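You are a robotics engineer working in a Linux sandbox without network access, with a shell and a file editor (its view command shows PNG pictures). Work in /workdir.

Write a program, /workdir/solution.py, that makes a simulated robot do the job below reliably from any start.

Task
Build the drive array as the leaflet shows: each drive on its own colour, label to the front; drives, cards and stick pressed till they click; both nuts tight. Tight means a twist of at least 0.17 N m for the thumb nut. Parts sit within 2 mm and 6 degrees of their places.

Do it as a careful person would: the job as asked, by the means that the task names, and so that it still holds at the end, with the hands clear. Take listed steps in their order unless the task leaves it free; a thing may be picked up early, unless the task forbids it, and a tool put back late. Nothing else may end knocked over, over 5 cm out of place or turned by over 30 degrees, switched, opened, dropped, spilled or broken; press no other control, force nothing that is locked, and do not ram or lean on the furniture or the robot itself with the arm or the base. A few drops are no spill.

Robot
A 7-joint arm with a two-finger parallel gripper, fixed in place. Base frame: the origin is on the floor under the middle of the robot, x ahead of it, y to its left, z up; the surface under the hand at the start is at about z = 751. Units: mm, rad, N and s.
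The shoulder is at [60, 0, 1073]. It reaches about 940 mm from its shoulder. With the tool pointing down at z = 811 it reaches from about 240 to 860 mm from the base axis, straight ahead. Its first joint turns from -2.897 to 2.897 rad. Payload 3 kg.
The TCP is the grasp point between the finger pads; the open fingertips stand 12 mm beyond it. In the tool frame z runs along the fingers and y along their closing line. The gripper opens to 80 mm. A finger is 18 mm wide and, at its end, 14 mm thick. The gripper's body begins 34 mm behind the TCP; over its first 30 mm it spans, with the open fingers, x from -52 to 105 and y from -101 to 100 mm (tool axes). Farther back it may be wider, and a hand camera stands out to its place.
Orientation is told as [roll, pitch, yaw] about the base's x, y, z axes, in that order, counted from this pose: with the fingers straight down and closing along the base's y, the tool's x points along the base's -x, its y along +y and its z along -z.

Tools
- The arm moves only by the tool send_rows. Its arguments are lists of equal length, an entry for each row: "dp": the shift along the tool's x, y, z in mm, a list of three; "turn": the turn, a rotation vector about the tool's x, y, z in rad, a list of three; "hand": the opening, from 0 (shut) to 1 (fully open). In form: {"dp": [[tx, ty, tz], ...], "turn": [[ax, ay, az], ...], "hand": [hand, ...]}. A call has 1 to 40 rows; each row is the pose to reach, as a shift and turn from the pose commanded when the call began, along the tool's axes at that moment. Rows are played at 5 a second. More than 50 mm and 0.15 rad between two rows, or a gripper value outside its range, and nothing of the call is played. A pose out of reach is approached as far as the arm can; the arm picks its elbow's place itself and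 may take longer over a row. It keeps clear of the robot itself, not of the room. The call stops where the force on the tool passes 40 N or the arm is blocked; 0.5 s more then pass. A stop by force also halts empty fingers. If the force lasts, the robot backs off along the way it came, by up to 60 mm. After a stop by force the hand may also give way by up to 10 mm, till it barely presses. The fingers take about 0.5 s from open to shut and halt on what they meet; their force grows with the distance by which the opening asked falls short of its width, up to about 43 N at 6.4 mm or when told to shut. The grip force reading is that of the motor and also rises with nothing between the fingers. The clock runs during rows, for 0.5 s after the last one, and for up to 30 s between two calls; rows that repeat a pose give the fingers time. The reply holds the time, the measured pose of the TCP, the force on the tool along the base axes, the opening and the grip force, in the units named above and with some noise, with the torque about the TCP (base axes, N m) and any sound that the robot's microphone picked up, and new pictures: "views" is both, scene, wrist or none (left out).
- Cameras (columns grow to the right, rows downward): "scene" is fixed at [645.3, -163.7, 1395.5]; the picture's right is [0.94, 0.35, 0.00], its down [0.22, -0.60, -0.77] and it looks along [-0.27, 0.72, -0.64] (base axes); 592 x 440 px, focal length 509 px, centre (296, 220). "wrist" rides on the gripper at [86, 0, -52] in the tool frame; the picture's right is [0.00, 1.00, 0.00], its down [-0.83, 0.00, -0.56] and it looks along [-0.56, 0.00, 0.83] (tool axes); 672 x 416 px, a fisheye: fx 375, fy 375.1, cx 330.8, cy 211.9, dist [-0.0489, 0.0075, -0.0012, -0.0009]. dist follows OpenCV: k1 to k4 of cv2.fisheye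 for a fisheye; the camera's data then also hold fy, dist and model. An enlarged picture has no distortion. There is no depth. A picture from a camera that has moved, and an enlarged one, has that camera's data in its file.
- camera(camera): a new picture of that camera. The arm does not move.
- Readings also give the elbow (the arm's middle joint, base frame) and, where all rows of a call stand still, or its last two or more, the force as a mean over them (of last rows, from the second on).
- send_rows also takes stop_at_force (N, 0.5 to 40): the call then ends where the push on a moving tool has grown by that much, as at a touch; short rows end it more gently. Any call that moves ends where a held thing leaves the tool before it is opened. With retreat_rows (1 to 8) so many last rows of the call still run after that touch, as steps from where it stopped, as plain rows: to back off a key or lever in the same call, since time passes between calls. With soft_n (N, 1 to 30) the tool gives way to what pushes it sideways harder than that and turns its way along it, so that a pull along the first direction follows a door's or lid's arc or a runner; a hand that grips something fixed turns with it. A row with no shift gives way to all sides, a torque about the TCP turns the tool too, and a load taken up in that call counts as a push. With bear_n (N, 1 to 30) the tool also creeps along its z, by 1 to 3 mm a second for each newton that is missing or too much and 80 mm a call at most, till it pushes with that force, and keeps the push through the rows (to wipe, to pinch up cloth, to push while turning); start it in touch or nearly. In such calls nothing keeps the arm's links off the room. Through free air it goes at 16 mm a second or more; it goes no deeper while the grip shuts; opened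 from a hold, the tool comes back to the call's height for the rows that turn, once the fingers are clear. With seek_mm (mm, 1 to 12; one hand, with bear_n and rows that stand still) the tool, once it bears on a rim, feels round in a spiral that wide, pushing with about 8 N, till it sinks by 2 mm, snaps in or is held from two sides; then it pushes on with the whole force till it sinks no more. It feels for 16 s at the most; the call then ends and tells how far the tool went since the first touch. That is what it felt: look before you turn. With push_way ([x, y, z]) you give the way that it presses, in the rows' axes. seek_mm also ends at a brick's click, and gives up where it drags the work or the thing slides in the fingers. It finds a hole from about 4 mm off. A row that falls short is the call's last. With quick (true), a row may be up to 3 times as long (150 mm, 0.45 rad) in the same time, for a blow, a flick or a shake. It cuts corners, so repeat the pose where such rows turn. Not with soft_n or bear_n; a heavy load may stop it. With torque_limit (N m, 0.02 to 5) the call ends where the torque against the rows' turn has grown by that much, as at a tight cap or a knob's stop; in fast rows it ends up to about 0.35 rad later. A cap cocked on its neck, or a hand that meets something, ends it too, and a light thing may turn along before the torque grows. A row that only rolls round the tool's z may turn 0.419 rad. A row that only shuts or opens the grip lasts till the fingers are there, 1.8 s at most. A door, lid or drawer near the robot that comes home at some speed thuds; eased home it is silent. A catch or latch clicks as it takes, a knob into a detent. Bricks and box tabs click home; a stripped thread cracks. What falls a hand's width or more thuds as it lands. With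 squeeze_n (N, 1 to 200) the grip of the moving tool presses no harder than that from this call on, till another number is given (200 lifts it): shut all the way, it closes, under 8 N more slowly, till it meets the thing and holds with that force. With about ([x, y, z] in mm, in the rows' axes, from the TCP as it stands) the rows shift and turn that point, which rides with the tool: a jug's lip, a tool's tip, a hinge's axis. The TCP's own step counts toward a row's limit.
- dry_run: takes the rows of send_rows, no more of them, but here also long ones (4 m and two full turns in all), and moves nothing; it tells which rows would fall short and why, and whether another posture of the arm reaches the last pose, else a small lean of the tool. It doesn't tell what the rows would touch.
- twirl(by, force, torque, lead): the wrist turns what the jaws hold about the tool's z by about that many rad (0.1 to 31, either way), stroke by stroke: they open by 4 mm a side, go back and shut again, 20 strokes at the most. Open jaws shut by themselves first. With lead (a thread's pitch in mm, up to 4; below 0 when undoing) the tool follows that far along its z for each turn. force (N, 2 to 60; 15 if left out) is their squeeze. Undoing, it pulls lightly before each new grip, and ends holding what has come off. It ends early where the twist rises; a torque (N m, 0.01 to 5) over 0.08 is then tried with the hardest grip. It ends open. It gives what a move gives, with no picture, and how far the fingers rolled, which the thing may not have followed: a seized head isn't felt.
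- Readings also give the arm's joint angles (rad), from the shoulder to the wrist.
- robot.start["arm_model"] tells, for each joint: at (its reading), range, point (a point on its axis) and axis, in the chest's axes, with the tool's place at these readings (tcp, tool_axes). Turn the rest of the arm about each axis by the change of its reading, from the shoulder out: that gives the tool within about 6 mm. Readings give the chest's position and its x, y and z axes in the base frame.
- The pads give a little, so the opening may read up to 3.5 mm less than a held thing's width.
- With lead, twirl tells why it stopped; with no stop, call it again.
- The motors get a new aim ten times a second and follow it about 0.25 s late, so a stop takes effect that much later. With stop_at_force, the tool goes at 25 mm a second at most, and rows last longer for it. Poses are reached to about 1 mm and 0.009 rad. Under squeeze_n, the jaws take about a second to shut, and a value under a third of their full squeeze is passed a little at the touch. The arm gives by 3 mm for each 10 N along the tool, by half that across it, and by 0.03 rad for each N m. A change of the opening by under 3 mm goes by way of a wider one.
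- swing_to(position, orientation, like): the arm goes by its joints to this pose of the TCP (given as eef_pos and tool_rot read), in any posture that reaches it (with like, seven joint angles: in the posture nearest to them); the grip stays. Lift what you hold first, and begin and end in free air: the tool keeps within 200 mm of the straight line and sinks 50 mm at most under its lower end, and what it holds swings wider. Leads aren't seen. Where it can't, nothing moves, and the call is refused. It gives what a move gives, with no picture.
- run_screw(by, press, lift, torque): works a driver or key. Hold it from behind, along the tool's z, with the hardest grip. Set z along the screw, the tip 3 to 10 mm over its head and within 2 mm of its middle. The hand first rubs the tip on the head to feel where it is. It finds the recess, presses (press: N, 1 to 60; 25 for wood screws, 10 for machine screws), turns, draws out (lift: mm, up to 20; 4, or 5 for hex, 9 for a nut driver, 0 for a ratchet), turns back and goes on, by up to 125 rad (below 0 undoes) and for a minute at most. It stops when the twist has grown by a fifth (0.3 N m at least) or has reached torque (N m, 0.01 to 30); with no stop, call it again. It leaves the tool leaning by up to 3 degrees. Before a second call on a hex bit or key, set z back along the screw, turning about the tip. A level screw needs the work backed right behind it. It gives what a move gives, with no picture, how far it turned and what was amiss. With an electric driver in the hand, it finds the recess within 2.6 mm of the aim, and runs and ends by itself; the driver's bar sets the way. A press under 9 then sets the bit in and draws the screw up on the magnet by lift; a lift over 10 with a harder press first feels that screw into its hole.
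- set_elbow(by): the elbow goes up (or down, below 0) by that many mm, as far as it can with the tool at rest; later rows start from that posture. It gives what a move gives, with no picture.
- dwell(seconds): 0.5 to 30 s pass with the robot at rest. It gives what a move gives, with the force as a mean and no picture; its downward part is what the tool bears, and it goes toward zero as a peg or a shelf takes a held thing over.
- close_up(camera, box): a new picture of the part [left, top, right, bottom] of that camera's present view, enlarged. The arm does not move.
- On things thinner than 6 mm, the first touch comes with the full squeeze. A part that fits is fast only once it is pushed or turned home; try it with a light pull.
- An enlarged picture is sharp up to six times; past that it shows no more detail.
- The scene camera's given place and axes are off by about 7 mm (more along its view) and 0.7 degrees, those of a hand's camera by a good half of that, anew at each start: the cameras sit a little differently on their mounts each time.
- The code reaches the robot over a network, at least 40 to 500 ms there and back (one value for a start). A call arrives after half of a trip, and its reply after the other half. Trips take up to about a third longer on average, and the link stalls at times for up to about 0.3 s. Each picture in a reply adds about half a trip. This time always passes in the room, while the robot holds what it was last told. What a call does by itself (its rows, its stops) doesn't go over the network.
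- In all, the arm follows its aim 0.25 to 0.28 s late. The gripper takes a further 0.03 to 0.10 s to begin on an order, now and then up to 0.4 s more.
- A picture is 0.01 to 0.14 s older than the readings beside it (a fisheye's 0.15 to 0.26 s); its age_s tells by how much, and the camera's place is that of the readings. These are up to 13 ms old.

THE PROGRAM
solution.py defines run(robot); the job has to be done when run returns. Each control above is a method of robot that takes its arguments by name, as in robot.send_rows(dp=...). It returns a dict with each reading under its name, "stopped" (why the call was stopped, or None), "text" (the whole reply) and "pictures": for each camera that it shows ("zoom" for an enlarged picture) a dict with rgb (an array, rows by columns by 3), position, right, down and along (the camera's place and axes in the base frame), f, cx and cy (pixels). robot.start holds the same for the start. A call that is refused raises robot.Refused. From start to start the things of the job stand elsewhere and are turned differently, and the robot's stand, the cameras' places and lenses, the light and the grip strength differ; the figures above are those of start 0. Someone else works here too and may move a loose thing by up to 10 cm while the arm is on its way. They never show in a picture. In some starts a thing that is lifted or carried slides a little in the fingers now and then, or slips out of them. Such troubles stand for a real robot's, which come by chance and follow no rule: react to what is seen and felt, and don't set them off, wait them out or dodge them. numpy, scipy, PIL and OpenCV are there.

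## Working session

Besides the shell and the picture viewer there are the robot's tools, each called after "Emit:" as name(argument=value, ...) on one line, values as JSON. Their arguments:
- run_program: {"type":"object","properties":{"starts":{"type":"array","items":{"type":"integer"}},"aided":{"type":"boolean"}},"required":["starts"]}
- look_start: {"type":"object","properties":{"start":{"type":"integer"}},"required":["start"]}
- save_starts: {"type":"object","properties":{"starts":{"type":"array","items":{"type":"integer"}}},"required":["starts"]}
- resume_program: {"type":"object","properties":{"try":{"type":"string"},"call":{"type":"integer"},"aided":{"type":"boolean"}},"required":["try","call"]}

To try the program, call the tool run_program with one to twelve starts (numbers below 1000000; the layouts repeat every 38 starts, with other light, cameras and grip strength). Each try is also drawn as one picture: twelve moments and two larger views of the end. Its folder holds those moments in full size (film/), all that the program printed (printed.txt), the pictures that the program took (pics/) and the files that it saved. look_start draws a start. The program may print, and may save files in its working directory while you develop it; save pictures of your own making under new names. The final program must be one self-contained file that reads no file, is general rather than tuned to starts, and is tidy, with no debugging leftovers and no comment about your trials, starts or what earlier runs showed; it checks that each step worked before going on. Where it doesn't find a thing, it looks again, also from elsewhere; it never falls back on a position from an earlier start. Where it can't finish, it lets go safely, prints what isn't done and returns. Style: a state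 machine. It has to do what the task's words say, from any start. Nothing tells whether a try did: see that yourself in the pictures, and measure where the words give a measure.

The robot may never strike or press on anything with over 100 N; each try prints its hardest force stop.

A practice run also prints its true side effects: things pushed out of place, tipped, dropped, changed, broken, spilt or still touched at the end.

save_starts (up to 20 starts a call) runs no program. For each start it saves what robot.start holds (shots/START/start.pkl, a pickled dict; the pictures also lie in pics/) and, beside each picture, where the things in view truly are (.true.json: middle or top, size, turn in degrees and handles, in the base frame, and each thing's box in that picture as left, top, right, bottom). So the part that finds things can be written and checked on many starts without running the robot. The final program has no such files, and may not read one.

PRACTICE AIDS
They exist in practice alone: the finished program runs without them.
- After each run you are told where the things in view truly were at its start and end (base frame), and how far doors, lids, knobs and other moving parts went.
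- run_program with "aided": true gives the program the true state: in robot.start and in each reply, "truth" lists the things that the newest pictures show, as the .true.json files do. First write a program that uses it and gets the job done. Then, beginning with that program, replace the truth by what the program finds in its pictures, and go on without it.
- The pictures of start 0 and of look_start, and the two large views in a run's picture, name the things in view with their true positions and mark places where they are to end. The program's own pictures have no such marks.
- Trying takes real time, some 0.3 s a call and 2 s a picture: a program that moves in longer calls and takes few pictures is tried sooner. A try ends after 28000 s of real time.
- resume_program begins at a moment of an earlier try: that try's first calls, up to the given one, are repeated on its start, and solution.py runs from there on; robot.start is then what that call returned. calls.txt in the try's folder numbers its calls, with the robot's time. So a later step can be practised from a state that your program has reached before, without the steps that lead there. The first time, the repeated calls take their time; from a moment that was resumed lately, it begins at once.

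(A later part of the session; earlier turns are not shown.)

```bash
cd /workdir && ls && wc -l src/* && cat src/00* src/10* src/20*
```

```text
ba.py
build.sh
chk.py
core.py
dev.py
dev.sh
devlib.py
devtail.py
geo.py
held.py
lg.sh
lib0.py
mont.py
moved.py
pics
plot.py
probe1.py
runs
seg.sh
shots
showfit.py
sn.py
solution.py
src
start0
t1.py
t10.py
t11.py
t12.py
t13.py
t14.py
t15.py
t16.py
t17.py
t18.py
t19.py
t2.py
t20.py
t21.py
t22.py
t23.py
t3.py
t4.py
t5.py
t6.py
t7.py
t8.py
t9.py
tail.py
tail_survey.py
tmp
   86 src/10_head.py
  229 src/20_models.py
  227 src/30_vision.py
  155 src/35_finder.py
  218 src/40_arm.py
  139 src/50_room.py
  258 src/55_parts.py
  322 src/60_sight.py
  252 src/70_job.py
 1886 total
"""Builds the drive array that the leaflet shows.

Every part is found by fitting the edges of its model to pictures of the hand camera, which is
first calibrated on the chassis.  A grip is chosen that is free at the part's stand and at its
seat, the part is measured again in the fingers, and it is set in by feel.  A state machine
(class Job) takes the parts in the leaflet's order and checks every step before the next.

Units are mm, rad and N.  Poses are 4x4 matrices in the base frame.  A part's own frame has its
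origin in the middle of its foot, with z up.
"""
import functools
import itertools
from collections import namedtuple

import cv2
import numpy as np
from scipy.optimize import least_squares
from scipy.spatial.transform import Rotation

UP = np.array([0.0, 0.0, 1.0])
TOOL_DOWN = np.diag([-1.0, 1.0, -1.0])


# ----------------------------------------------------------------------------- geometry

def rot(vector):
    return cv2.Rodrigues(np.asarray(vector, float))[0]


def rotvec(R):
    return Rotation.from_matrix(R).as_rotvec()


def frame(position=(0, 0, 0), R=np.eye(3)):
    T = np.eye(4)
    T[:3, :3], T[:3, 3] = R, position
    return T


def flat(x=0.0, y=0.0, z=0.0, yaw=0.0):
    return frame((x, y, z), rot(UP * yaw))


def inverse(T):
    return frame(-T[:3, :3].T @ T[:3, 3], T[:3, :3].T)


def apply(T, points):
    return np.asarray(points, float) @ T[:3, :3].T + T[:3, 3]


def shifted(T, by):
    return frame(T[:3, 3] + by, T[:3, :3])


def raised(T, by):
    return shifted(T, UP * by)


def yaw_of(T):
    return np.arctan2(T[1, 0], T[0, 0])


def lean_of(T):
    return np.arccos(min(1.0, abs(T[2, 2])))


def angle_between(A, B):
    return np.linalg.norm(rotvec(A[:3, :3].T @ B[:3, :3]))


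def distance(A, B):
    return np.linalg.norm(A[:3, 3] - B[:3, 3])


def unit(v):
    return v / (np.linalg.norm(v, axis=-1, keepdims=True) + 1e-12)


def wrapped(angle, period=2 * np.pi):
    return (angle + period / 2) % period - period / 2


def spaced(low, high, step):
    return np.linspace(low, high, max(2, int(np.ceil((high - low) / step)) + 1))


# ----------------------------------------------------------------------------- models

class Solid:
    """An upright block; `corner` rounds its upright edges and `bevel` its level ones."""

    def __init__(self, sx, sy, z0, z1, x=0.0, y=0.0, corner=0.0, bevel=0.0):
        self.middle = np.array([x, y, (z0 + z1) / 2])
        self.half = np.array([sx, sy, z1 - z0]) / 2
        self.corner, self.bevel = corner, bevel

    def vertices(self):
        rings = []
        for a in np.linspace(0, np.pi / 2, 4 if self.bevel else 1):
            inset, rise = self.bevel * (1 - np.cos(a)), self.half[2] - self.bevel * (1 - np.sin(a))
            sx, sy = 2 * (self.half[:2] - inset)
            rings += [rounded(sx, sy, z, corner=max(0.0, self.corner - inset)) for z in (-rise, rise)]
        return np.vstack(rings) + self.middle

    def gap(self, points):
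        """Distance of points from the block, below zero inside it."""
        d = np.abs(points - self.middle) - self.half
        d2 = d[..., :2] + self.corner
        side = np.linalg.norm(np.maximum(d2, 0), axis=-1) + np.minimum(d2.max(-1), 0) - self.corner
        d = np.stack([side, d[..., 2]], -1)
        return np.linalg.norm(np.maximum(d, 0), axis=-1) + np.minimum(d.max(-1), 0)

    def hides(self, eye, points, margin):
        """Whether the block, grown by margin, lies between the eye and each point."""
        half = self.half + margin
        if margin < 0:
            half = half - 0.45 * self.bevel - np.array([0.3, 0.3, 0]) * self.corner
        way = points - eye
        way = np.where(np.abs(way) < 1e-9, 1e-9, way)
        a, b = (self.middle - half - eye) / way, (self.middle + half - eye) / way
        enter, leave = np.minimum(a, b).max(-1), np.maximum(a, b).min(-1)
        return (enter < leave) & (enter < 1) & (leave > 0)


def disc(diameter, z0, z1, x=0.0, y=0.0, bevel=0.0):
    return Solid(diameter, diameter, z0, z1, x, y, diameter / 2, bevel)


def rounded(sx, sy, z, x=0.0, y=0.0, corner=0.0):
    """The corners of a level rectangle, rounded if asked."""
    points = []
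    steps = np.linspace(0, np.pi / 2, 1 if corner == 0 else 4 if corner < 5 else 9)
    for k, (u, v) in enumerate(((1, 1), (-1, 1), (-1, -1), (1, -1))):
        for a in steps + k * np.pi / 2:
            points.append([x + u * (sx / 2 - corner) + corner * np.cos(a),
                           y + v * (sy / 2 - corner) + corner * np.sin(a), z])
    return np.array(points)


def circle(diameter, z, x=0.0, y=0.0):
    a = np.arange(16) * np.pi / 8
    r = diameter / 2 * 1.013
    return np.c_[x + r * np.cos(a), y + r * np.sin(a), np.full(16, z)]


def loop(points, normal=UP):
    """Edges (start, end, normals of the two faces beside it) round a flat figure."""
    return [(a, b, normal, normal) for a, b in zip(points, np.roll(points, -1, 0))]


def block_edges(solid):
    edges, axes = [], np.eye(3)
    for k, u, v in itertools.product(range(3), (-1, 1), (-1, 1)):
        n1, n2 = u * axes[(k + 1) % 3], v * axes[(k + 2) % 3]
        mid = solid.middle + (n1 + n2) * solid.half
        edges.append((mid - axes[k] * solid.half, mid + axes[k] * solid.half, n1, n2))
    return edges


def cut(starts, ends, step):
    """Cuts segments into pieces: their middles, their spans and the segments they stem from."""
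    length = np.linalg.norm(ends - starts, axis=1)
    count = np.where(length > 0.25, np.ceil(length / step), 0).astype(int)
    source = np.repeat(np.arange(len(starts)), count)
    place = np.arange(len(source)) - np.repeat(np.cumsum(count) - count, count) + 0.5
    span = (ends - starts)[source] / count[source, None]
    return starts[source] + span * place[:, None], span, source


class Model:
    """solids: what takes up room; edges: sharp lines; curved: solids seen by their outline."""

    def __init__(self, solids, edges=(), curved=(), step=5.0):
        self.solids, self.step = list(solids), step
        self.curved = [s.vertices() for s in curved]
        self.corners = np.vstack([s.vertices() for s in solids])
        self.height = self.corners[:, 2].max()
        self.middle = UP * self.height / 2
        self.radius = np.linalg.norm(self.corners - self.middle, axis=1).max()
        edges = np.array(edges, float).reshape(-1, 4, 3)
        self.points, self.spans, source = cut(edges[:, 0], edges[:, 1], step)
        self.normals = edges[source, 2:]

    def seen_edges(self, eye):
        """Middles and spans of the edge pieces that an eye in the model's frame can see."""
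        facing = np.einsum('nkj,nj->nk', self.normals, unit(eye - self.points)).max(1) > 0.03
        points, spans = [self.points[facing]], [self.spans[facing]]
        for vertices in self.curved:
            along = unit(vertices.mean(0) - eye)
            side = unit(np.cross(along, [0.3, 0.5, 0.1]))
            v = (vertices - eye) @ np.array([side, np.cross(along, side), along]).T
            hull = vertices[cv2.convexHull(np.float32(v[:, :2] / v[:, 2:] * 1e3), returnPoints=False)[:, 0]]
            p, s, _ = cut(hull, np.roll(hull, -1, 0), self.step)
            points.append(p)
            spans.append(s)
        points, spans = np.vstack(points), np.vstack(spans)
        hidden = np.any([s.hides(eye, points, -0.25) for s in self.solids], axis=0)
        return points[~hidden], spans[~hidden]


class Group:
    """Several (model, pose) pairs, seen as one model."""
    step = 5.0

    def __init__(self, members):
        self.members = members
        self.corners = np.vstack([apply(pose, model.corners) for model, pose in members])
        self.middle = self.corners.mean(0)
        self.radius = np.linalg.norm(self.corners - self.middle, axis=1).max()

    def seen_edges(self, eye):
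        seen = []
        for model, pose in self.members:
            points, spans = model.seen_edges(apply(inverse(pose), eye))
            points = apply(pose, points)
            hidden = hidden_by([(m.solids, T) for m, T in self.members if T is not pose], eye, points)
            seen.append((points[~hidden], spans[~hidden] @ pose[:3, :3].T))
        return tuple(np.vstack(v) for v in zip(*seen))


def hidden_by(screens, eye, points):
    """Which points the (solids, pose) pairs hide from the eye."""
    hidden = np.zeros(points.shape[:-1], bool)
    for solids, pose in screens:
        back = inverse(pose)
        origin, local = apply(back, eye), apply(back, points)
        for solid in solids:
            hidden |= solid.hides(origin, local, 0.6)
    return hidden


TABLE, MAT = 752.0, np.array([820.0, 400.0])
LEAFLET, LEAFLET_UP = (420.0, 297.0), np.array([0, -0.5, 0.866])
BOARD, POST_X, POST_TOP = 14.0, 43.2, 148.0
NUT_PITCH, THREAD = 1.0, 5.8
BAYS = {'red': -36.0, 'yellow': -12.0, 'green': 12.0, 'blue': 36.0}


def chassis_model():
    sockets = [(8.1, 74.3, 19.1, -108, 24), (8.7, 77.1, 22.1, -72, 0), (17.1, 9.4, 25.4, 95, -48)]
    frames = [(22.4, 38.8, 22, -107.3, -37.6), (29.8, 64.8, 24, 79.5, 14.5), (10.8, 64.8, 24, 110.4, 14.5),
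              (23.8, 99, 18, -40.8, 0), (23.8, 99, 18, 40.8, 0)]
    pads = [(53.9, 12.9, 20, 0, y) for y in BAYS.values()]
    solids = [Solid(250, 132, 0, BOARD - 0.5)] + [disc(6, BOARD, POST_TOP, x) for x in (-POST_X, POST_X)]
    solids += [Solid(sx, sy, BOARD, z, x, y) for sx, sy, z, x, y in sockets + frames + pads]
    edges = [e for figure in sockets + pads for e in loop(rounded(*figure))]
    edges += [e for y in BAYS.values() for e in loop(rounded(44, 2.9, 20.1, 0, y))]
    return Model(solids, edges, solids[1:3], step=7)


def comb_model():
    """The origin lies under the hole, and the teeth point along +x."""
    back, floor, tip = -7.7, 5.5, 12.3
    figure = [(back, -48), (tip, -48)]
    for y in BAYS.values():
        figure += [(tip, y - 7.55), (floor, y - 7.55), (floor, y + 7.55), (tip, y + 7.55)]
    figure += [(tip, 48), (back, 48)]
    body = Solid(tip - back, 96, 0, 60, (tip + back) / 2)
    sides = [e for e in block_edges(body) if min(e[0][2], e[1][2]) < 59 and (e[0][2] != e[1][2] or e[0][0] < 0)]
    return Model([body], loop(np.array([(x, y, 60) for x, y in figure])) + loop(circle(7.2, 60)) + sides)


def card_model():
    """The heat sink is on the -x side."""
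    board, tab, sink = Solid(1.6, 91.7, 8, 64), Solid(1.6, 70, 0, 8), Solid(8.2, 32, 19, 45, -4.9)
    fins = [(np.array([-9, y, 19]), np.array([-9, y, 45]), [-1, 0, 0], [0, np.sign(y), 0]) for y in (-16, 16)]
    return Model([board, tab, sink], block_edges(board) + fins)


def drive_model():
    """The label is on the -y side."""
    body, cap = Solid(69.4, 9.2, 0, 100), Solid(69.8, 9.6, 100, 110, corner=1.9, bevel=0.8)
    return Model([body, cap], [e for e in block_edges(body) if min(e[0][2], e[1][2]) < 99], [cap])


def plate_model():
    sheet, handle = Solid(106, 99.4, 0, 4), Solid(14, 60, 4, 20, corner=2, bevel=1)
    holes = [e for x in (-POST_X, POST_X) for e in loop(circle(7.5, 4, x))]
    return Model([sheet, handle], loop(rounded(106, 99.4, 4)) + holes, [handle], step=7)


def leaflet_model():
    """The sheet's outline; the origin is in the middle of its foot, and its face looks along +y."""
    x, top = LEAFLET[0] / 2, LEAFLET[1] * LEAFLET_UP
    figure = np.array([(-x, 0, 0), (x, 0, 0), top + (x, 0, 0), top - (x, 0, 0)])
    return Model([Solid(2 * x, 1, -2, -1)], loop(figure, np.cross(LEAFLET_UP, (1, 0, 0))), step=12)


def block_model(*size):
    body = Solid(*size)
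    return Model([body], block_edges(body))


def curved_model(solids, edges=()):
    return Model(solids, edges, solids, step=3)


MODELS = {
    'mat': Model([Solid(*MAT, -1, 0)], loop(rounded(*MAT, 0)), step=15),
    'leaflet': leaflet_model(),
    'chassis': chassis_model(),
    'battery': curved_model([Solid(17.8, 33.5, 0, 42, corner=3.6, bevel=1)], loop(rounded(11.5, 26.5, 41.8, corner=2))),
    'memory': block_model(1.4, 68, 0, 30),
    'card': card_model(),
    'filter': block_model(6, 59.7, 0, 60),
    'stick': curved_model([Solid(18, 8, 12, 48.2, corner=2.8, bevel=2.5), Solid(12, 4.5, 0, 12.5)]),
    'fan': block_model(24.8, 59.7, 0, 60),
    'comb': comb_model(),
    'sleeve': curved_model([disc(15, 0, 57)], loop(circle(14.4, 57)) + loop(circle(7, 57))),
    'drive': drive_model(),
    'plate': plate_model(),
    'nut': curved_model([disc(24, 10, 20), disc(13, 0, 10)], loop(circle(6.5, 20))),
}
cat: 'src/00*': No such file or directory
```

```bash
cd /workdir && cat src/30* src/40*
```

```text
# ----------------------------------------------------------------------------- pictures and fitting

CAMERA_PLACE = np.array([86.39, 0.0, -52.1])
CAMERA_AXES = np.array([[0, 1, 0], [-0.8269, 0, -0.5624], [-0.5624, 0, 0.8269]])


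class Picture:
    """A picture with its camera, which sits on `carrier`; screens: (solids, pose) of the robot."""

    def __init__(self, data, carrier, mount, screens):
        self.rgb = np.asarray(data['rgb'])
        self.size = np.array(self.rgb.shape[1::-1])
        self.f = np.array([data['f'], data.get('fy', data['f'])])
        self.centre = np.array([data['cx'], data['cy']]) - 0.5
        self.dist = data.get('dist') if data.get('model') == 'fisheye' else None
        self.given = np.array(data['position'], float), np.array([data[k] for k in ('right', 'down', 'along')], float)
        self.carrier, self.screens = carrier, screens
        self.cast = np.zeros(3, np.float32)
        self.correct(mount)

    def tone(self):
        return cv2.GaussianBlur(np.sqrt(np.float32(self.rgb) + 4), (0, 0), 0.8)

    def correct(self, mount):
        """mount: how the camera truly sits, as shift (mm) and turn (mrad) in the carrier's axes."""
        R = self.carrier[:3, :3]
        self.eye = self.given[0] + R @ mount[:3]
        self.axes = self.given[1] @ rot(R @ mount[3:] / 1000).T

    def project(self, points):
        return self.pixels((points - self.eye) @ self.axes.T)

    def pixels(self, v):
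        if self.dist is None:
            return v[..., :2] / np.maximum(v[..., 2:], 1e-3) * self.f + self.centre
        r = np.linalg.norm(v[..., :2], axis=-1, keepdims=True) + 1e-9
        a = np.minimum(np.arctan2(r, v[..., 2:]), 1.4)
        return v[..., :2] / r * a * np.polyval([*self.dist[::-1], 1], a * a) * self.f + self.centre

    def inside(self, pixels, border=2):
        return ((pixels > border) & (pixels < self.size - 1 - border)).all(-1)

    def unhidden(self, points, others=()):
        """Which points are hidden neither by the robot nor by the (model, pose) pairs."""
        return ~hidden_by(self.screens + [(m.solids, T) for m, T in others], self.eye, points)

    def shows(self, points, others=()):
        return self.inside(self.project(points)) & self.unhidden(points, others)

    def past_robot(self):
        """For each pixel, 1 where the robot does not cover it."""
        free = np.ones(self.rgb.shape[:2], np.uint8)
        for solids, pose in self.screens:
            for solid in solids:
                v = (apply(pose, solid.middle + (solid.vertices() - solid.middle) * 1.25) - self.eye) @ self.axes.T
                if v[:, 2].min() > 5:
                    cv2.fillConvexPoly(free, cv2.convexHull(np.int32(np.clip(self.pixels(v), -3000, 3000))), 0)
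        return free


def finger_solids(opening, sides=(-1, 1)):
    """From the pad up: width, inner and outer face, and the span along the tool's z."""
    steps = [(18.4, 0, 13.8, -6, 12), (19, 3, 17, -10, -6), (20, 6, 19.8, -15, -10),
             (20.5, 8, 23, -21, -15), (21, 9, 25.5, -34, -21)]
    return [Solid(width, outer - inner, z0, z1, 0, side * (opening + inner + outer) / 2)
            for side in sides for width, inner, outer, z0, z1 in steps]


def sample(image, pixels):
    grid = np.float32(pixels).reshape(len(pixels), -1, 2)
    values = cv2.remap(image, grid[..., 0], grid[..., 1], cv2.INTER_LINEAR, borderMode=cv2.BORDER_REPLICATE)
    return values.reshape(pixels.shape[:-1] + image.shape[2:])


class Edges:
    """A model's edge pieces in one picture, with the strength of the colour step across each."""
    STEP = 0.5

    def __init__(self, picture, model, pose, reach, others=(), floor=-1.0):
        points, spans = model.seen_edges(apply(inverse(pose), picture.eye))
        world = apply(pose, points)
        pixel = picture.project(world)
        along = picture.project(apply(pose, points + spans / 2)) - picture.project(apply(pose, points - spans / 2))
        length = np.linalg.norm(along, axis=1)
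        keep = picture.inside(pixel, 5) & picture.unhidden(world, others) & (points[:, 2] > floor) & (length > 1)
        self.picture, self.points, self.pixel = picture, points[keep], pixel[keep]
        self.normal = unit(along[keep])[:, ::-1] * [1, -1]
        self.scale = picture.f[0] / np.linalg.norm(world[keep] - picture.eye, axis=1)
        self.weight = np.minimum(length[keep] / self.scale / model.step, 1.0)
        if not keep.any():
            self.offsets, self.strength = np.zeros(3), np.zeros((0, 3))
            return
        n = int(np.clip(reach * self.scale.mean(), 3, 90) / self.STEP)
        self.offsets = np.arange(-n, n + 1) * self.STEP
        across = np.arange(-n - 2, n + 3) * self.STEP
        grid = (self.pixel[:, None, None] + self.normal[:, None, None] * across[None, :, None, None]
                + along[keep][:, None, None] * np.linspace(-0.4, 0.4, 7)[None, None, :, None])
        profile = sample(picture.tone, grid).mean(2)
        self.strength = np.linalg.norm(profile[:, 4:] - profile[:, :-4], axis=-1)

    def shift(self, pose):
        """How far, in pixels, each piece lies from where it was sampled."""
        return ((self.picture.project(apply(pose, self.points)) - self.pixel) * self.normal).sum(1)

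    def merit(self, blur):
        """Strength from 0 to 1, only where it peaks, spread over blur pixels."""
        s = np.float32(self.strength)
        crisp = np.maximum(s - cv2.blur(s, (25, 1), borderType=cv2.BORDER_REPLICATE) * 0.8, 0)
        width = 2 * int(blur / self.STEP / 2) + 1
        spread = cv2.dilate(crisp / (crisp + 0.35), np.ones((1, width), np.uint8))
        return cv2.GaussianBlur(spread, (0, 0), sigmaX=0.5 + width / 4, sigmaY=0.01)

    def match(self, window):
        """Picks the likeliest step within about window mm of each piece."""
        s = self.strength
        peak = np.zeros(s.shape, bool)
        peak[:, 1:-1] = (s[:, 1:-1] > s[:, :-2]) & (s[:, 1:-1] >= s[:, 2:])
        near = np.exp(-0.5 * (self.offsets / np.maximum(window * self.scale, 1.2)[:, None]) ** 2)
        value = peak * s / (s + 0.5) * near
        row, k = np.arange(len(s)), np.clip(value.argmax(1), 1, s.shape[1] - 2)
        a, b, c = s[row, k - 1], s[row, k], s[row, k + 1]
        self.found = self.offsets[k] + self.STEP * np.clip(0.5 * (a - c) / np.minimum(a - 2 * b + c, -1e-6), -1, 1)
        self.trust = (value[row, k] > 0.02) * np.clip((b - 0.08) / 0.5, 0, 1)

    def misfit(self, pose):
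        return (self.shift(pose) - self.found) / self.scale


Fit = namedtuple('Fit', 'pose quality edges spread')


def twisted(pose, basis, x, pivot):
    """The pose moved by x along basis (rows: shift and turn about the pivot, in the model's axes)."""
    twist = x @ basis
    R = rot(twist[3:])
    return pose @ frame(twist[:3] + pivot - R @ pivot, R)


def slopes(edges, pose, basis, pivot):
    return np.stack([edges.shift(twisted(pose, basis, x, pivot)) - edges.shift(pose)
                     for x in np.eye(len(basis)) * 0.01], 1) * 100


def search(sets, pose, basis, pivot, limits):
    """The best of a grid of moves along the first rows of basis."""
    step = max(0.35, np.prod(2 * np.array(limits)) ** (1 / len(limits)) / 9000 ** (1 / len(limits)))
    grid = np.array(list(itertools.product(*[spaced(-v, v, step) for v in limits])))
    basis = basis[:len(limits)]
    score = -0.03 * ((grid / limits) ** 2).sum(1) * sum(e.weight.sum() for e in sets) / 3
    for e in sets:
        merit = e.merit(step * e.scale.mean())
        k = np.rint((grid @ slopes(e, pose, basis, pivot).T - e.offsets[0]) / e.STEP).astype(int)
        score += merit[np.arange(len(merit)), np.clip(k, 0, merit.shape[1] - 1)] @ e.weight
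    return twisted(pose, basis, grid[score.argmax()], pivot), step


def fit(pictures, model, pose, basis, limits, doubt, pivot=None, others=(), floor=-1.0):
    """Fits a model to pictures, starting from pose.

    basis: the ways it may move, each scaled to move its edges by about 1 mm.  The first
    len(limits) ways are searched that far; doubt tells how far each way is expected to be off.
    """
    pivot = model.middle if pivot is None else pivot

    def gather(at, reach):
        sets = [Edges(p, model, at, reach, others, floor) for p in pictures]
        return [e for e in sets if len(e.points)]

    while len(limits):
        sets = gather(pose, 1.2 * np.linalg.norm(limits) + 1)
        if not sets:
            break
        pose, step = search(sets, pose, basis, pivot, limits)
        limits = [min(v, 2.5 * step) for v in limits] if step > 0.6 else ()
    start, x = pose, np.zeros(len(basis))
    for window in (0.7, 0.5, 0.35, 0.3):
        sets = gather(pose, 3 * window)
        if not sets:
            return Fit(pose, 0.0, [], np.full(len(basis), 99.0))
        for e in sets:
            e.match(window)
        J = np.vstack([slopes(e, pose, basis, pivot) / e.scale[:, None] for e in sets])
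        r = np.concatenate([e.misfit(pose) for e in sets])
        tolerance = np.concatenate([np.maximum(0.6 * window, 0.6 / e.scale) for e in sets])
        w = np.concatenate([e.weight * e.trust for e in sets])
        prior, dx = np.diag(1 / np.square(doubt)), np.zeros(len(basis))
        for _ in range(4):
            agree = 1 / (1 + ((r + J @ dx) / tolerance) ** 2) ** 2
            H = J.T * (w * agree / 0.3 ** 2) @ J + prior
            dx = -np.linalg.solve(H, J.T @ (w * agree / 0.3 ** 2 * r) + prior @ x)
        x += dx
        pose = twisted(start, basis, x, pivot)
    good = np.abs(r + J @ dx) < 2 * tolerance
    quality = w[good].sum() / max(sum(e.weight.sum() for e in sets), 4.0)
    return Fit(pose, quality, sets, np.sqrt(np.diag(np.linalg.inv(H))))


def free_basis(model):
    """Shift along x and y, turn about z; then shift along z, turn about x and about y."""
    return np.diag([1, 1, 1] + [1 / model.radius] * 3)[[0, 1, 5, 2, 3, 4]]


def calibrate(pictures, model, start, fits, doubt):
    """How a camera sits (see Picture.correct) and where the model is, as far as each is in doubt."""
    basis, doubt = free_basis(model), np.array(doubt)
    sets = [e for f in fits for e in f.edges]

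    def posed(x):
        for picture in pictures:
            picture.correct(x[:6])
        return twisted(start, basis, x[6:], np.zeros(3))

    def misfit(x):
        pose = posed(x)
        return np.concatenate([e.misfit(pose) * np.sqrt(e.weight * e.trust) for e in sets] + [0.2 * x / doubt])

    x = np.zeros(12)
    for window, loss, scale in ((0.6, 'soft_l1', 0.5), (0.4, 'cauchy', 0.2), (0.3, 'cauchy', 0.15)):
        x = least_squares(misfit, x, loss=loss, f_scale=scale, x_scale=doubt).x
        pose = posed(x)
        sets = [e for e in (Edges(p, model, pose, 3 * window) for p in pictures) if len(e.points)]
        for e in sets:
            e.match(window)
    return x[:6], pose, np.median(np.abs(np.concatenate([e.misfit(pose)[e.trust > 0.5] for e in sets])))

# ----------------------------------------------------------------------------- the arm

Posture = namedtuple('Posture', 'joints slack balls')


class Chain:
    """The arm's joints, with the elbow at its top."""
    UPPER, FORE, KNEE, WRIST, HAND = 316.0, 384.0, 82.5, 88.0, 207.0
    RADII = np.array([46, 46, 52, 46, 58, 58, 45, 62, 62])
    BOUNDS = np.array([[-2.8, 2.8], [-1.6, 1.6], [0.78, 3.0], [-1.3, 1.3], [0.12, 3.0], [-3.55, 1.98]])

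    def __init__(self, start):
        self.shoulder = np.add(start['chest position'], start['arm_model']['point'][0])

    def solve(self, tools):
        """For tool poses: joints 1, 2 and 4 to 7, how far they are from their bounds, balls on the arm."""
        z, tcp = tools[..., :3, 2], tools[..., :3, 3]
        hub = tcp - self.HAND * z - self.shoulder
        axis = unit(np.cross(UP, hub))
        a, b = np.hypot(self.UPPER, self.KNEE), np.hypot(self.FORE, self.KNEE)
        bend_a, bend_b = np.arctan2(self.KNEE, self.UPPER), np.arctan2(self.KNEE, self.FORE)
        for _ in range(10):
            wrist = hub - self.WRIST * unit(np.cross(z, axis))
            out, d = unit(wrist * [1, 1, 0]), np.linalg.norm(wrist, axis=-1)
            q2 = (np.arccos(wrist[..., 2] / d) - bend_a
                  - np.arccos(np.clip((a * a + d * d - b * b) / (2 * a * d), -1, 1)))
            q4 = np.pi + bend_a + bend_b - np.arccos(np.clip((a * a + b * b - d * d) / (2 * a * b), -1, 1))
            fore = out * np.sin(q2 + q4)[..., None] + UP * np.cos(q2 + q4)[..., None]
            axis = unit(axis + 2 * unit(np.cross(fore, z)))

        def turn(u, v, about):
            return np.arctan2((np.cross(u, v) * about).sum(-1), (u * v).sum(-1))

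        joints = np.stack([np.arctan2(out[..., 1], out[..., 0]), q2, q4, turn(np.cross(UP, out), axis, fore),
                           turn(fore, z, axis), wrapped(turn(axis, tools[..., :3, 1], z) + 0.785) - 0.785], -1)
        slack = np.minimum(joints - self.BOUNDS[:, 0], self.BOUNDS[:, 1] - joints).min(-1)
        wrist = wrist + self.shoulder
        balls = [tcp - k * z for k in (120, 160, 207, 235)]
        balls += [wrist - back * fore + side * axis for back, side in ((0, 0), (0, 75), (100, 85), (200, 30), (280, 0))]
        return Posture(joints, slack, np.stack(balls, -2))

    def tool(self, joints):
        q1, q2, q4, q5, q6, q7 = joints
        upper = rot(UP * q1) @ rot([0, q2, 0])
        fore = upper @ rot([0, q4, 0])
        hand = fore @ rot(UP * q5) @ rot([0, q6, 0])
        tcp = upper @ [self.KNEE, 0, self.UPPER] + fore @ [-self.KNEE, 0, self.FORE] + hand @ [-self.WRIST, 0, self.HAND]
        return frame(self.shoulder + tcp, hand @ rot(UP * q7))

    def sweep(self, start, goal):
        """Tool poses on the way from one set of joints to another."""
        count = int(np.abs(goal - start).max() / 0.04) + 2
        return [self.tool(q) for q in np.linspace(start, goal, count)]


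def between(A, B, share):
    turn = rot(share * rotvec(A[:3, :3].T @ B[:3, :3]))
    return frame(A[:3, 3] + share * (B[:3, 3] - A[:3, 3]), A[:3, :3] @ turn)


def line(A, B, step):
    count = int(np.ceil(max(distance(A, B) / step, angle_between(A, B) / 0.1, 1e-6)))
    return [between(A, B, (k + 1) / count) for k in range(count)]


class Trouble(Exception):
    """A step has not worked; args: why, and the state from which to try again."""


class Arm:
    """Keeps the commanded and the measured pose; a move tells whether it ran to its end."""

    def __init__(self, robot):
        self.robot, self.chain = robot, Chain(robot.start)
        self.bias, self.grip, self.heard = np.zeros(3), 80.0, ''
        self.least_opening = None
        self.note(robot.start)

    def note(self, reply, aim=None):
        """Takes in the readings; after a stop the commanded pose is the measured one."""
        self.read = frame(reply['eef_pos'], Rotation.from_euler('xyz', reply['tool_rot']).as_matrix() @ TOOL_DOWN)
        self.opening, self.elbow = reply['opening'], np.array(reply['elbow'])
        self.force = np.array(reply.get('mean force', reply['contact_force']), float)
        self.heard += str(reply.get('heard') or '')
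        self.stopped = reply['stopped'] or next((k for k in reply if k.startswith('out of reach')), None)
        self.aim = self.read if self.stopped or aim is None else aim
        self.settled = False
        if self.least_opening and (self.opening < self.least_opening or 'left the tool' in str(self.stopped)):
            self.least_opening = None
            raise Trouble('it has left the fingers', 'lost')
        return not self.stopped

    @property
    def pose(self):
        """The tool's pose as the hand camera's data have it."""
        return shifted(self.read, self.bias)

    def rows(self, poses, **options):
        """Plays one row for each pose."""
        for first in range(0, len(poses), 40):
            aims = poses[first:first + 40]
            steps = [inverse(self.aim) @ T for T in aims]
            reply = self.robot.send_rows(dp=[T[:3, 3].tolist() for T in steps],
                                         turn=[rotvec(T[:3, :3]).tolist() for T in steps],
                                         hand=[self.grip / 80] * len(steps), **options)
            if not self.note(reply, aims[-1]):
                return False
        return True

    def move(self, goal):
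        return self.rows(line(self.aim, goal, 35))

    def rest(self, rows=2):
        self.settled = self.rows([self.aim] * rows)
        return self.settled

    def swing(self, goal):
        """Goes by the joints, and so keeps the elbow at its top."""
        like = np.insert(self.chain.solve(goal).joints, 2, 0.0)
        angles = Rotation.from_matrix(goal[:3, :3] @ TOOL_DOWN).as_euler('xyz')
        try:
            reply = self.robot.swing_to(position=goal[:3, 3].tolist(), orientation=angles.tolist(), like=like.tolist())
        except self.robot.Refused:
            joints = self.chain.solve(self.aim).joints, self.chain.solve(goal).joints
            return self.rows(self.chain.sweep(*joints)[1:-1] + [goal])
        return self.note(reply, goal)

    def feel(self, goal, force, step=5):
        """Moves slowly to the goal, till the push has grown by force."""
        start = self.aim
        if self.rows(line(start, goal, step), stop_at_force=force):
            return True
        if 'on the row' in self.stopped:
            way = unit((goal - start)[:3, 3])
            self.aim = shifted(start, way * (way @ (self.read - start)[:3, 3]))
        return False

    def trimmed(self, target, point):
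        """The aim that brings the tool to the target, most exactly at a point in its own axes.

        The arm takes its aim in steps of 1 mm and half a degree, so the trims are such steps too.
        """
        pose, notch = self.pose, np.radians(0.5)
        turn = rot(np.round(rotvec(target[:3, :3] @ pose[:3, :3].T) / notch * 0.85) * notch)
        miss = apply(target, point) - pose[:3, 3] - turn @ pose[:3, :3] @ point
        return frame(self.aim[:3, 3] + np.round(miss * [0.85, 0.85, 1]), turn @ self.aim[:3, :3])

    def lower(self, target, point, heights, force=5):
        """Comes down to these heights over the target and trims on the way, since joints at rest stick."""
        return all(self.feel(self.trimmed(raised(target, h), point), force) for h in heights)

    def seek(self, force, width):
        """Feels round on a rim till what the hand holds or bears on sinks."""
        self.rows([self.aim] * 3, bear_n=force, seek_mm=width, push_way=(self.aim[:3, :3].T @ -UP).tolist())
        self.aim = self.read

        self.grip, self.least_opening = float(np.clip(opening, 0, 80)), None
        return self.rest(3)

    def twirl(self, by, torque):
        """Screws on what is between the fingers; tells why it stopped, if it did."""
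        self.note(self.robot.twirl(by=by, force=25, torque=torque, lead=np.sign(by) * NUT_PITCH))
        self.grip = min(self.opening, 80.0)
        return self.stopped or ''


class Eyes:
    """The two cameras; mounts: how each of them truly sits (see Picture.correct)."""

    def __init__(self, arm):
        self.arm, self.robot = arm, arm.robot
        self.first = self.robot.start['pictures']
        self.mounts = {'wrist': np.zeros(6), 'scene': np.zeros(6)}
        self.casts = {'wrist': np.zeros(3, np.float32), 'scene': np.zeros(3, np.float32)}

    def wrap(self, camera, data, tool):
        fingers = finger_solids(self.arm.opening)
        if camera == 'wrist':
            carrier, screens = tool, [(fingers + [Solid(44, 204, -100, -34)], tool)]
        else:
            shoulder, elbow, balls = self.arm.chain.shoulder, self.arm.elbow, self.arm.chain.solve(tool).balls
            links = [(a, b, 60) for a, b in ((shoulder - UP * 330, shoulder), (shoulder, elbow), (elbow, balls[-1]))]
            spots = [(p, r) for a, b, r in links for p in np.linspace(a, b, 4)] + list(zip(balls, Chain.RADII))
            cubes = [Solid(1.7 * r, 1.7 * r, z - r, z + r, x, y) for (x, y, z), r in spots]
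            carrier, screens = np.eye(4), [(fingers + BODY, tool), (cubes, np.eye(4))]
        picture = Picture(data, carrier, self.mounts[camera], screens)
        picture.cast = self.casts[camera]
        return picture

    def lens(self, camera, tool):
        """The camera as it would stand with the tool there; its picture is of no use."""
        data = dict(self.first[camera])
        if camera == 'wrist':
            data.update(zip(('right', 'down', 'along'), CAMERA_AXES @ tool[:3, :3].T), position=apply(tool, CAMERA_PLACE))
        return self.wrap(camera, data, tool)

    def picture(self, camera, points=None):
        """A new picture, enlarged round the points if some are given."""
        arm = self.arm
        if not arm.settled:
            arm.rest()
        if points is None:
            data = self.robot.camera(camera=camera)['pictures'][camera]
        else:
            lens = self.lens(camera, arm.pose)
            pixels = np.clip(lens.project(points), 0, lens.size)
            shape = np.ones(2) if camera == 'wrist' else lens.size / lens.size[0]
            half = shape * np.clip((np.ptp(pixels, axis=0) / shape).max() / 2, 50, 200)
            middle = np.clip((pixels.min(0) + pixels.max(0)) / 2, half, lens.size - half)
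            box = [int(v) for v in np.r_[middle - half, middle + half]]
            data = self.robot.close_up(camera=camera, box=box)['pictures']['zoom']
        tool = arm.pose
        if camera == 'wrist':
            tool = shifted(arm.read, data['position'] - apply(arm.read, CAMERA_PLACE))
            arm.bias += 0.3 * (tool - arm.pose)[:3, 3]
        return self.wrap(camera, data, tool)
```

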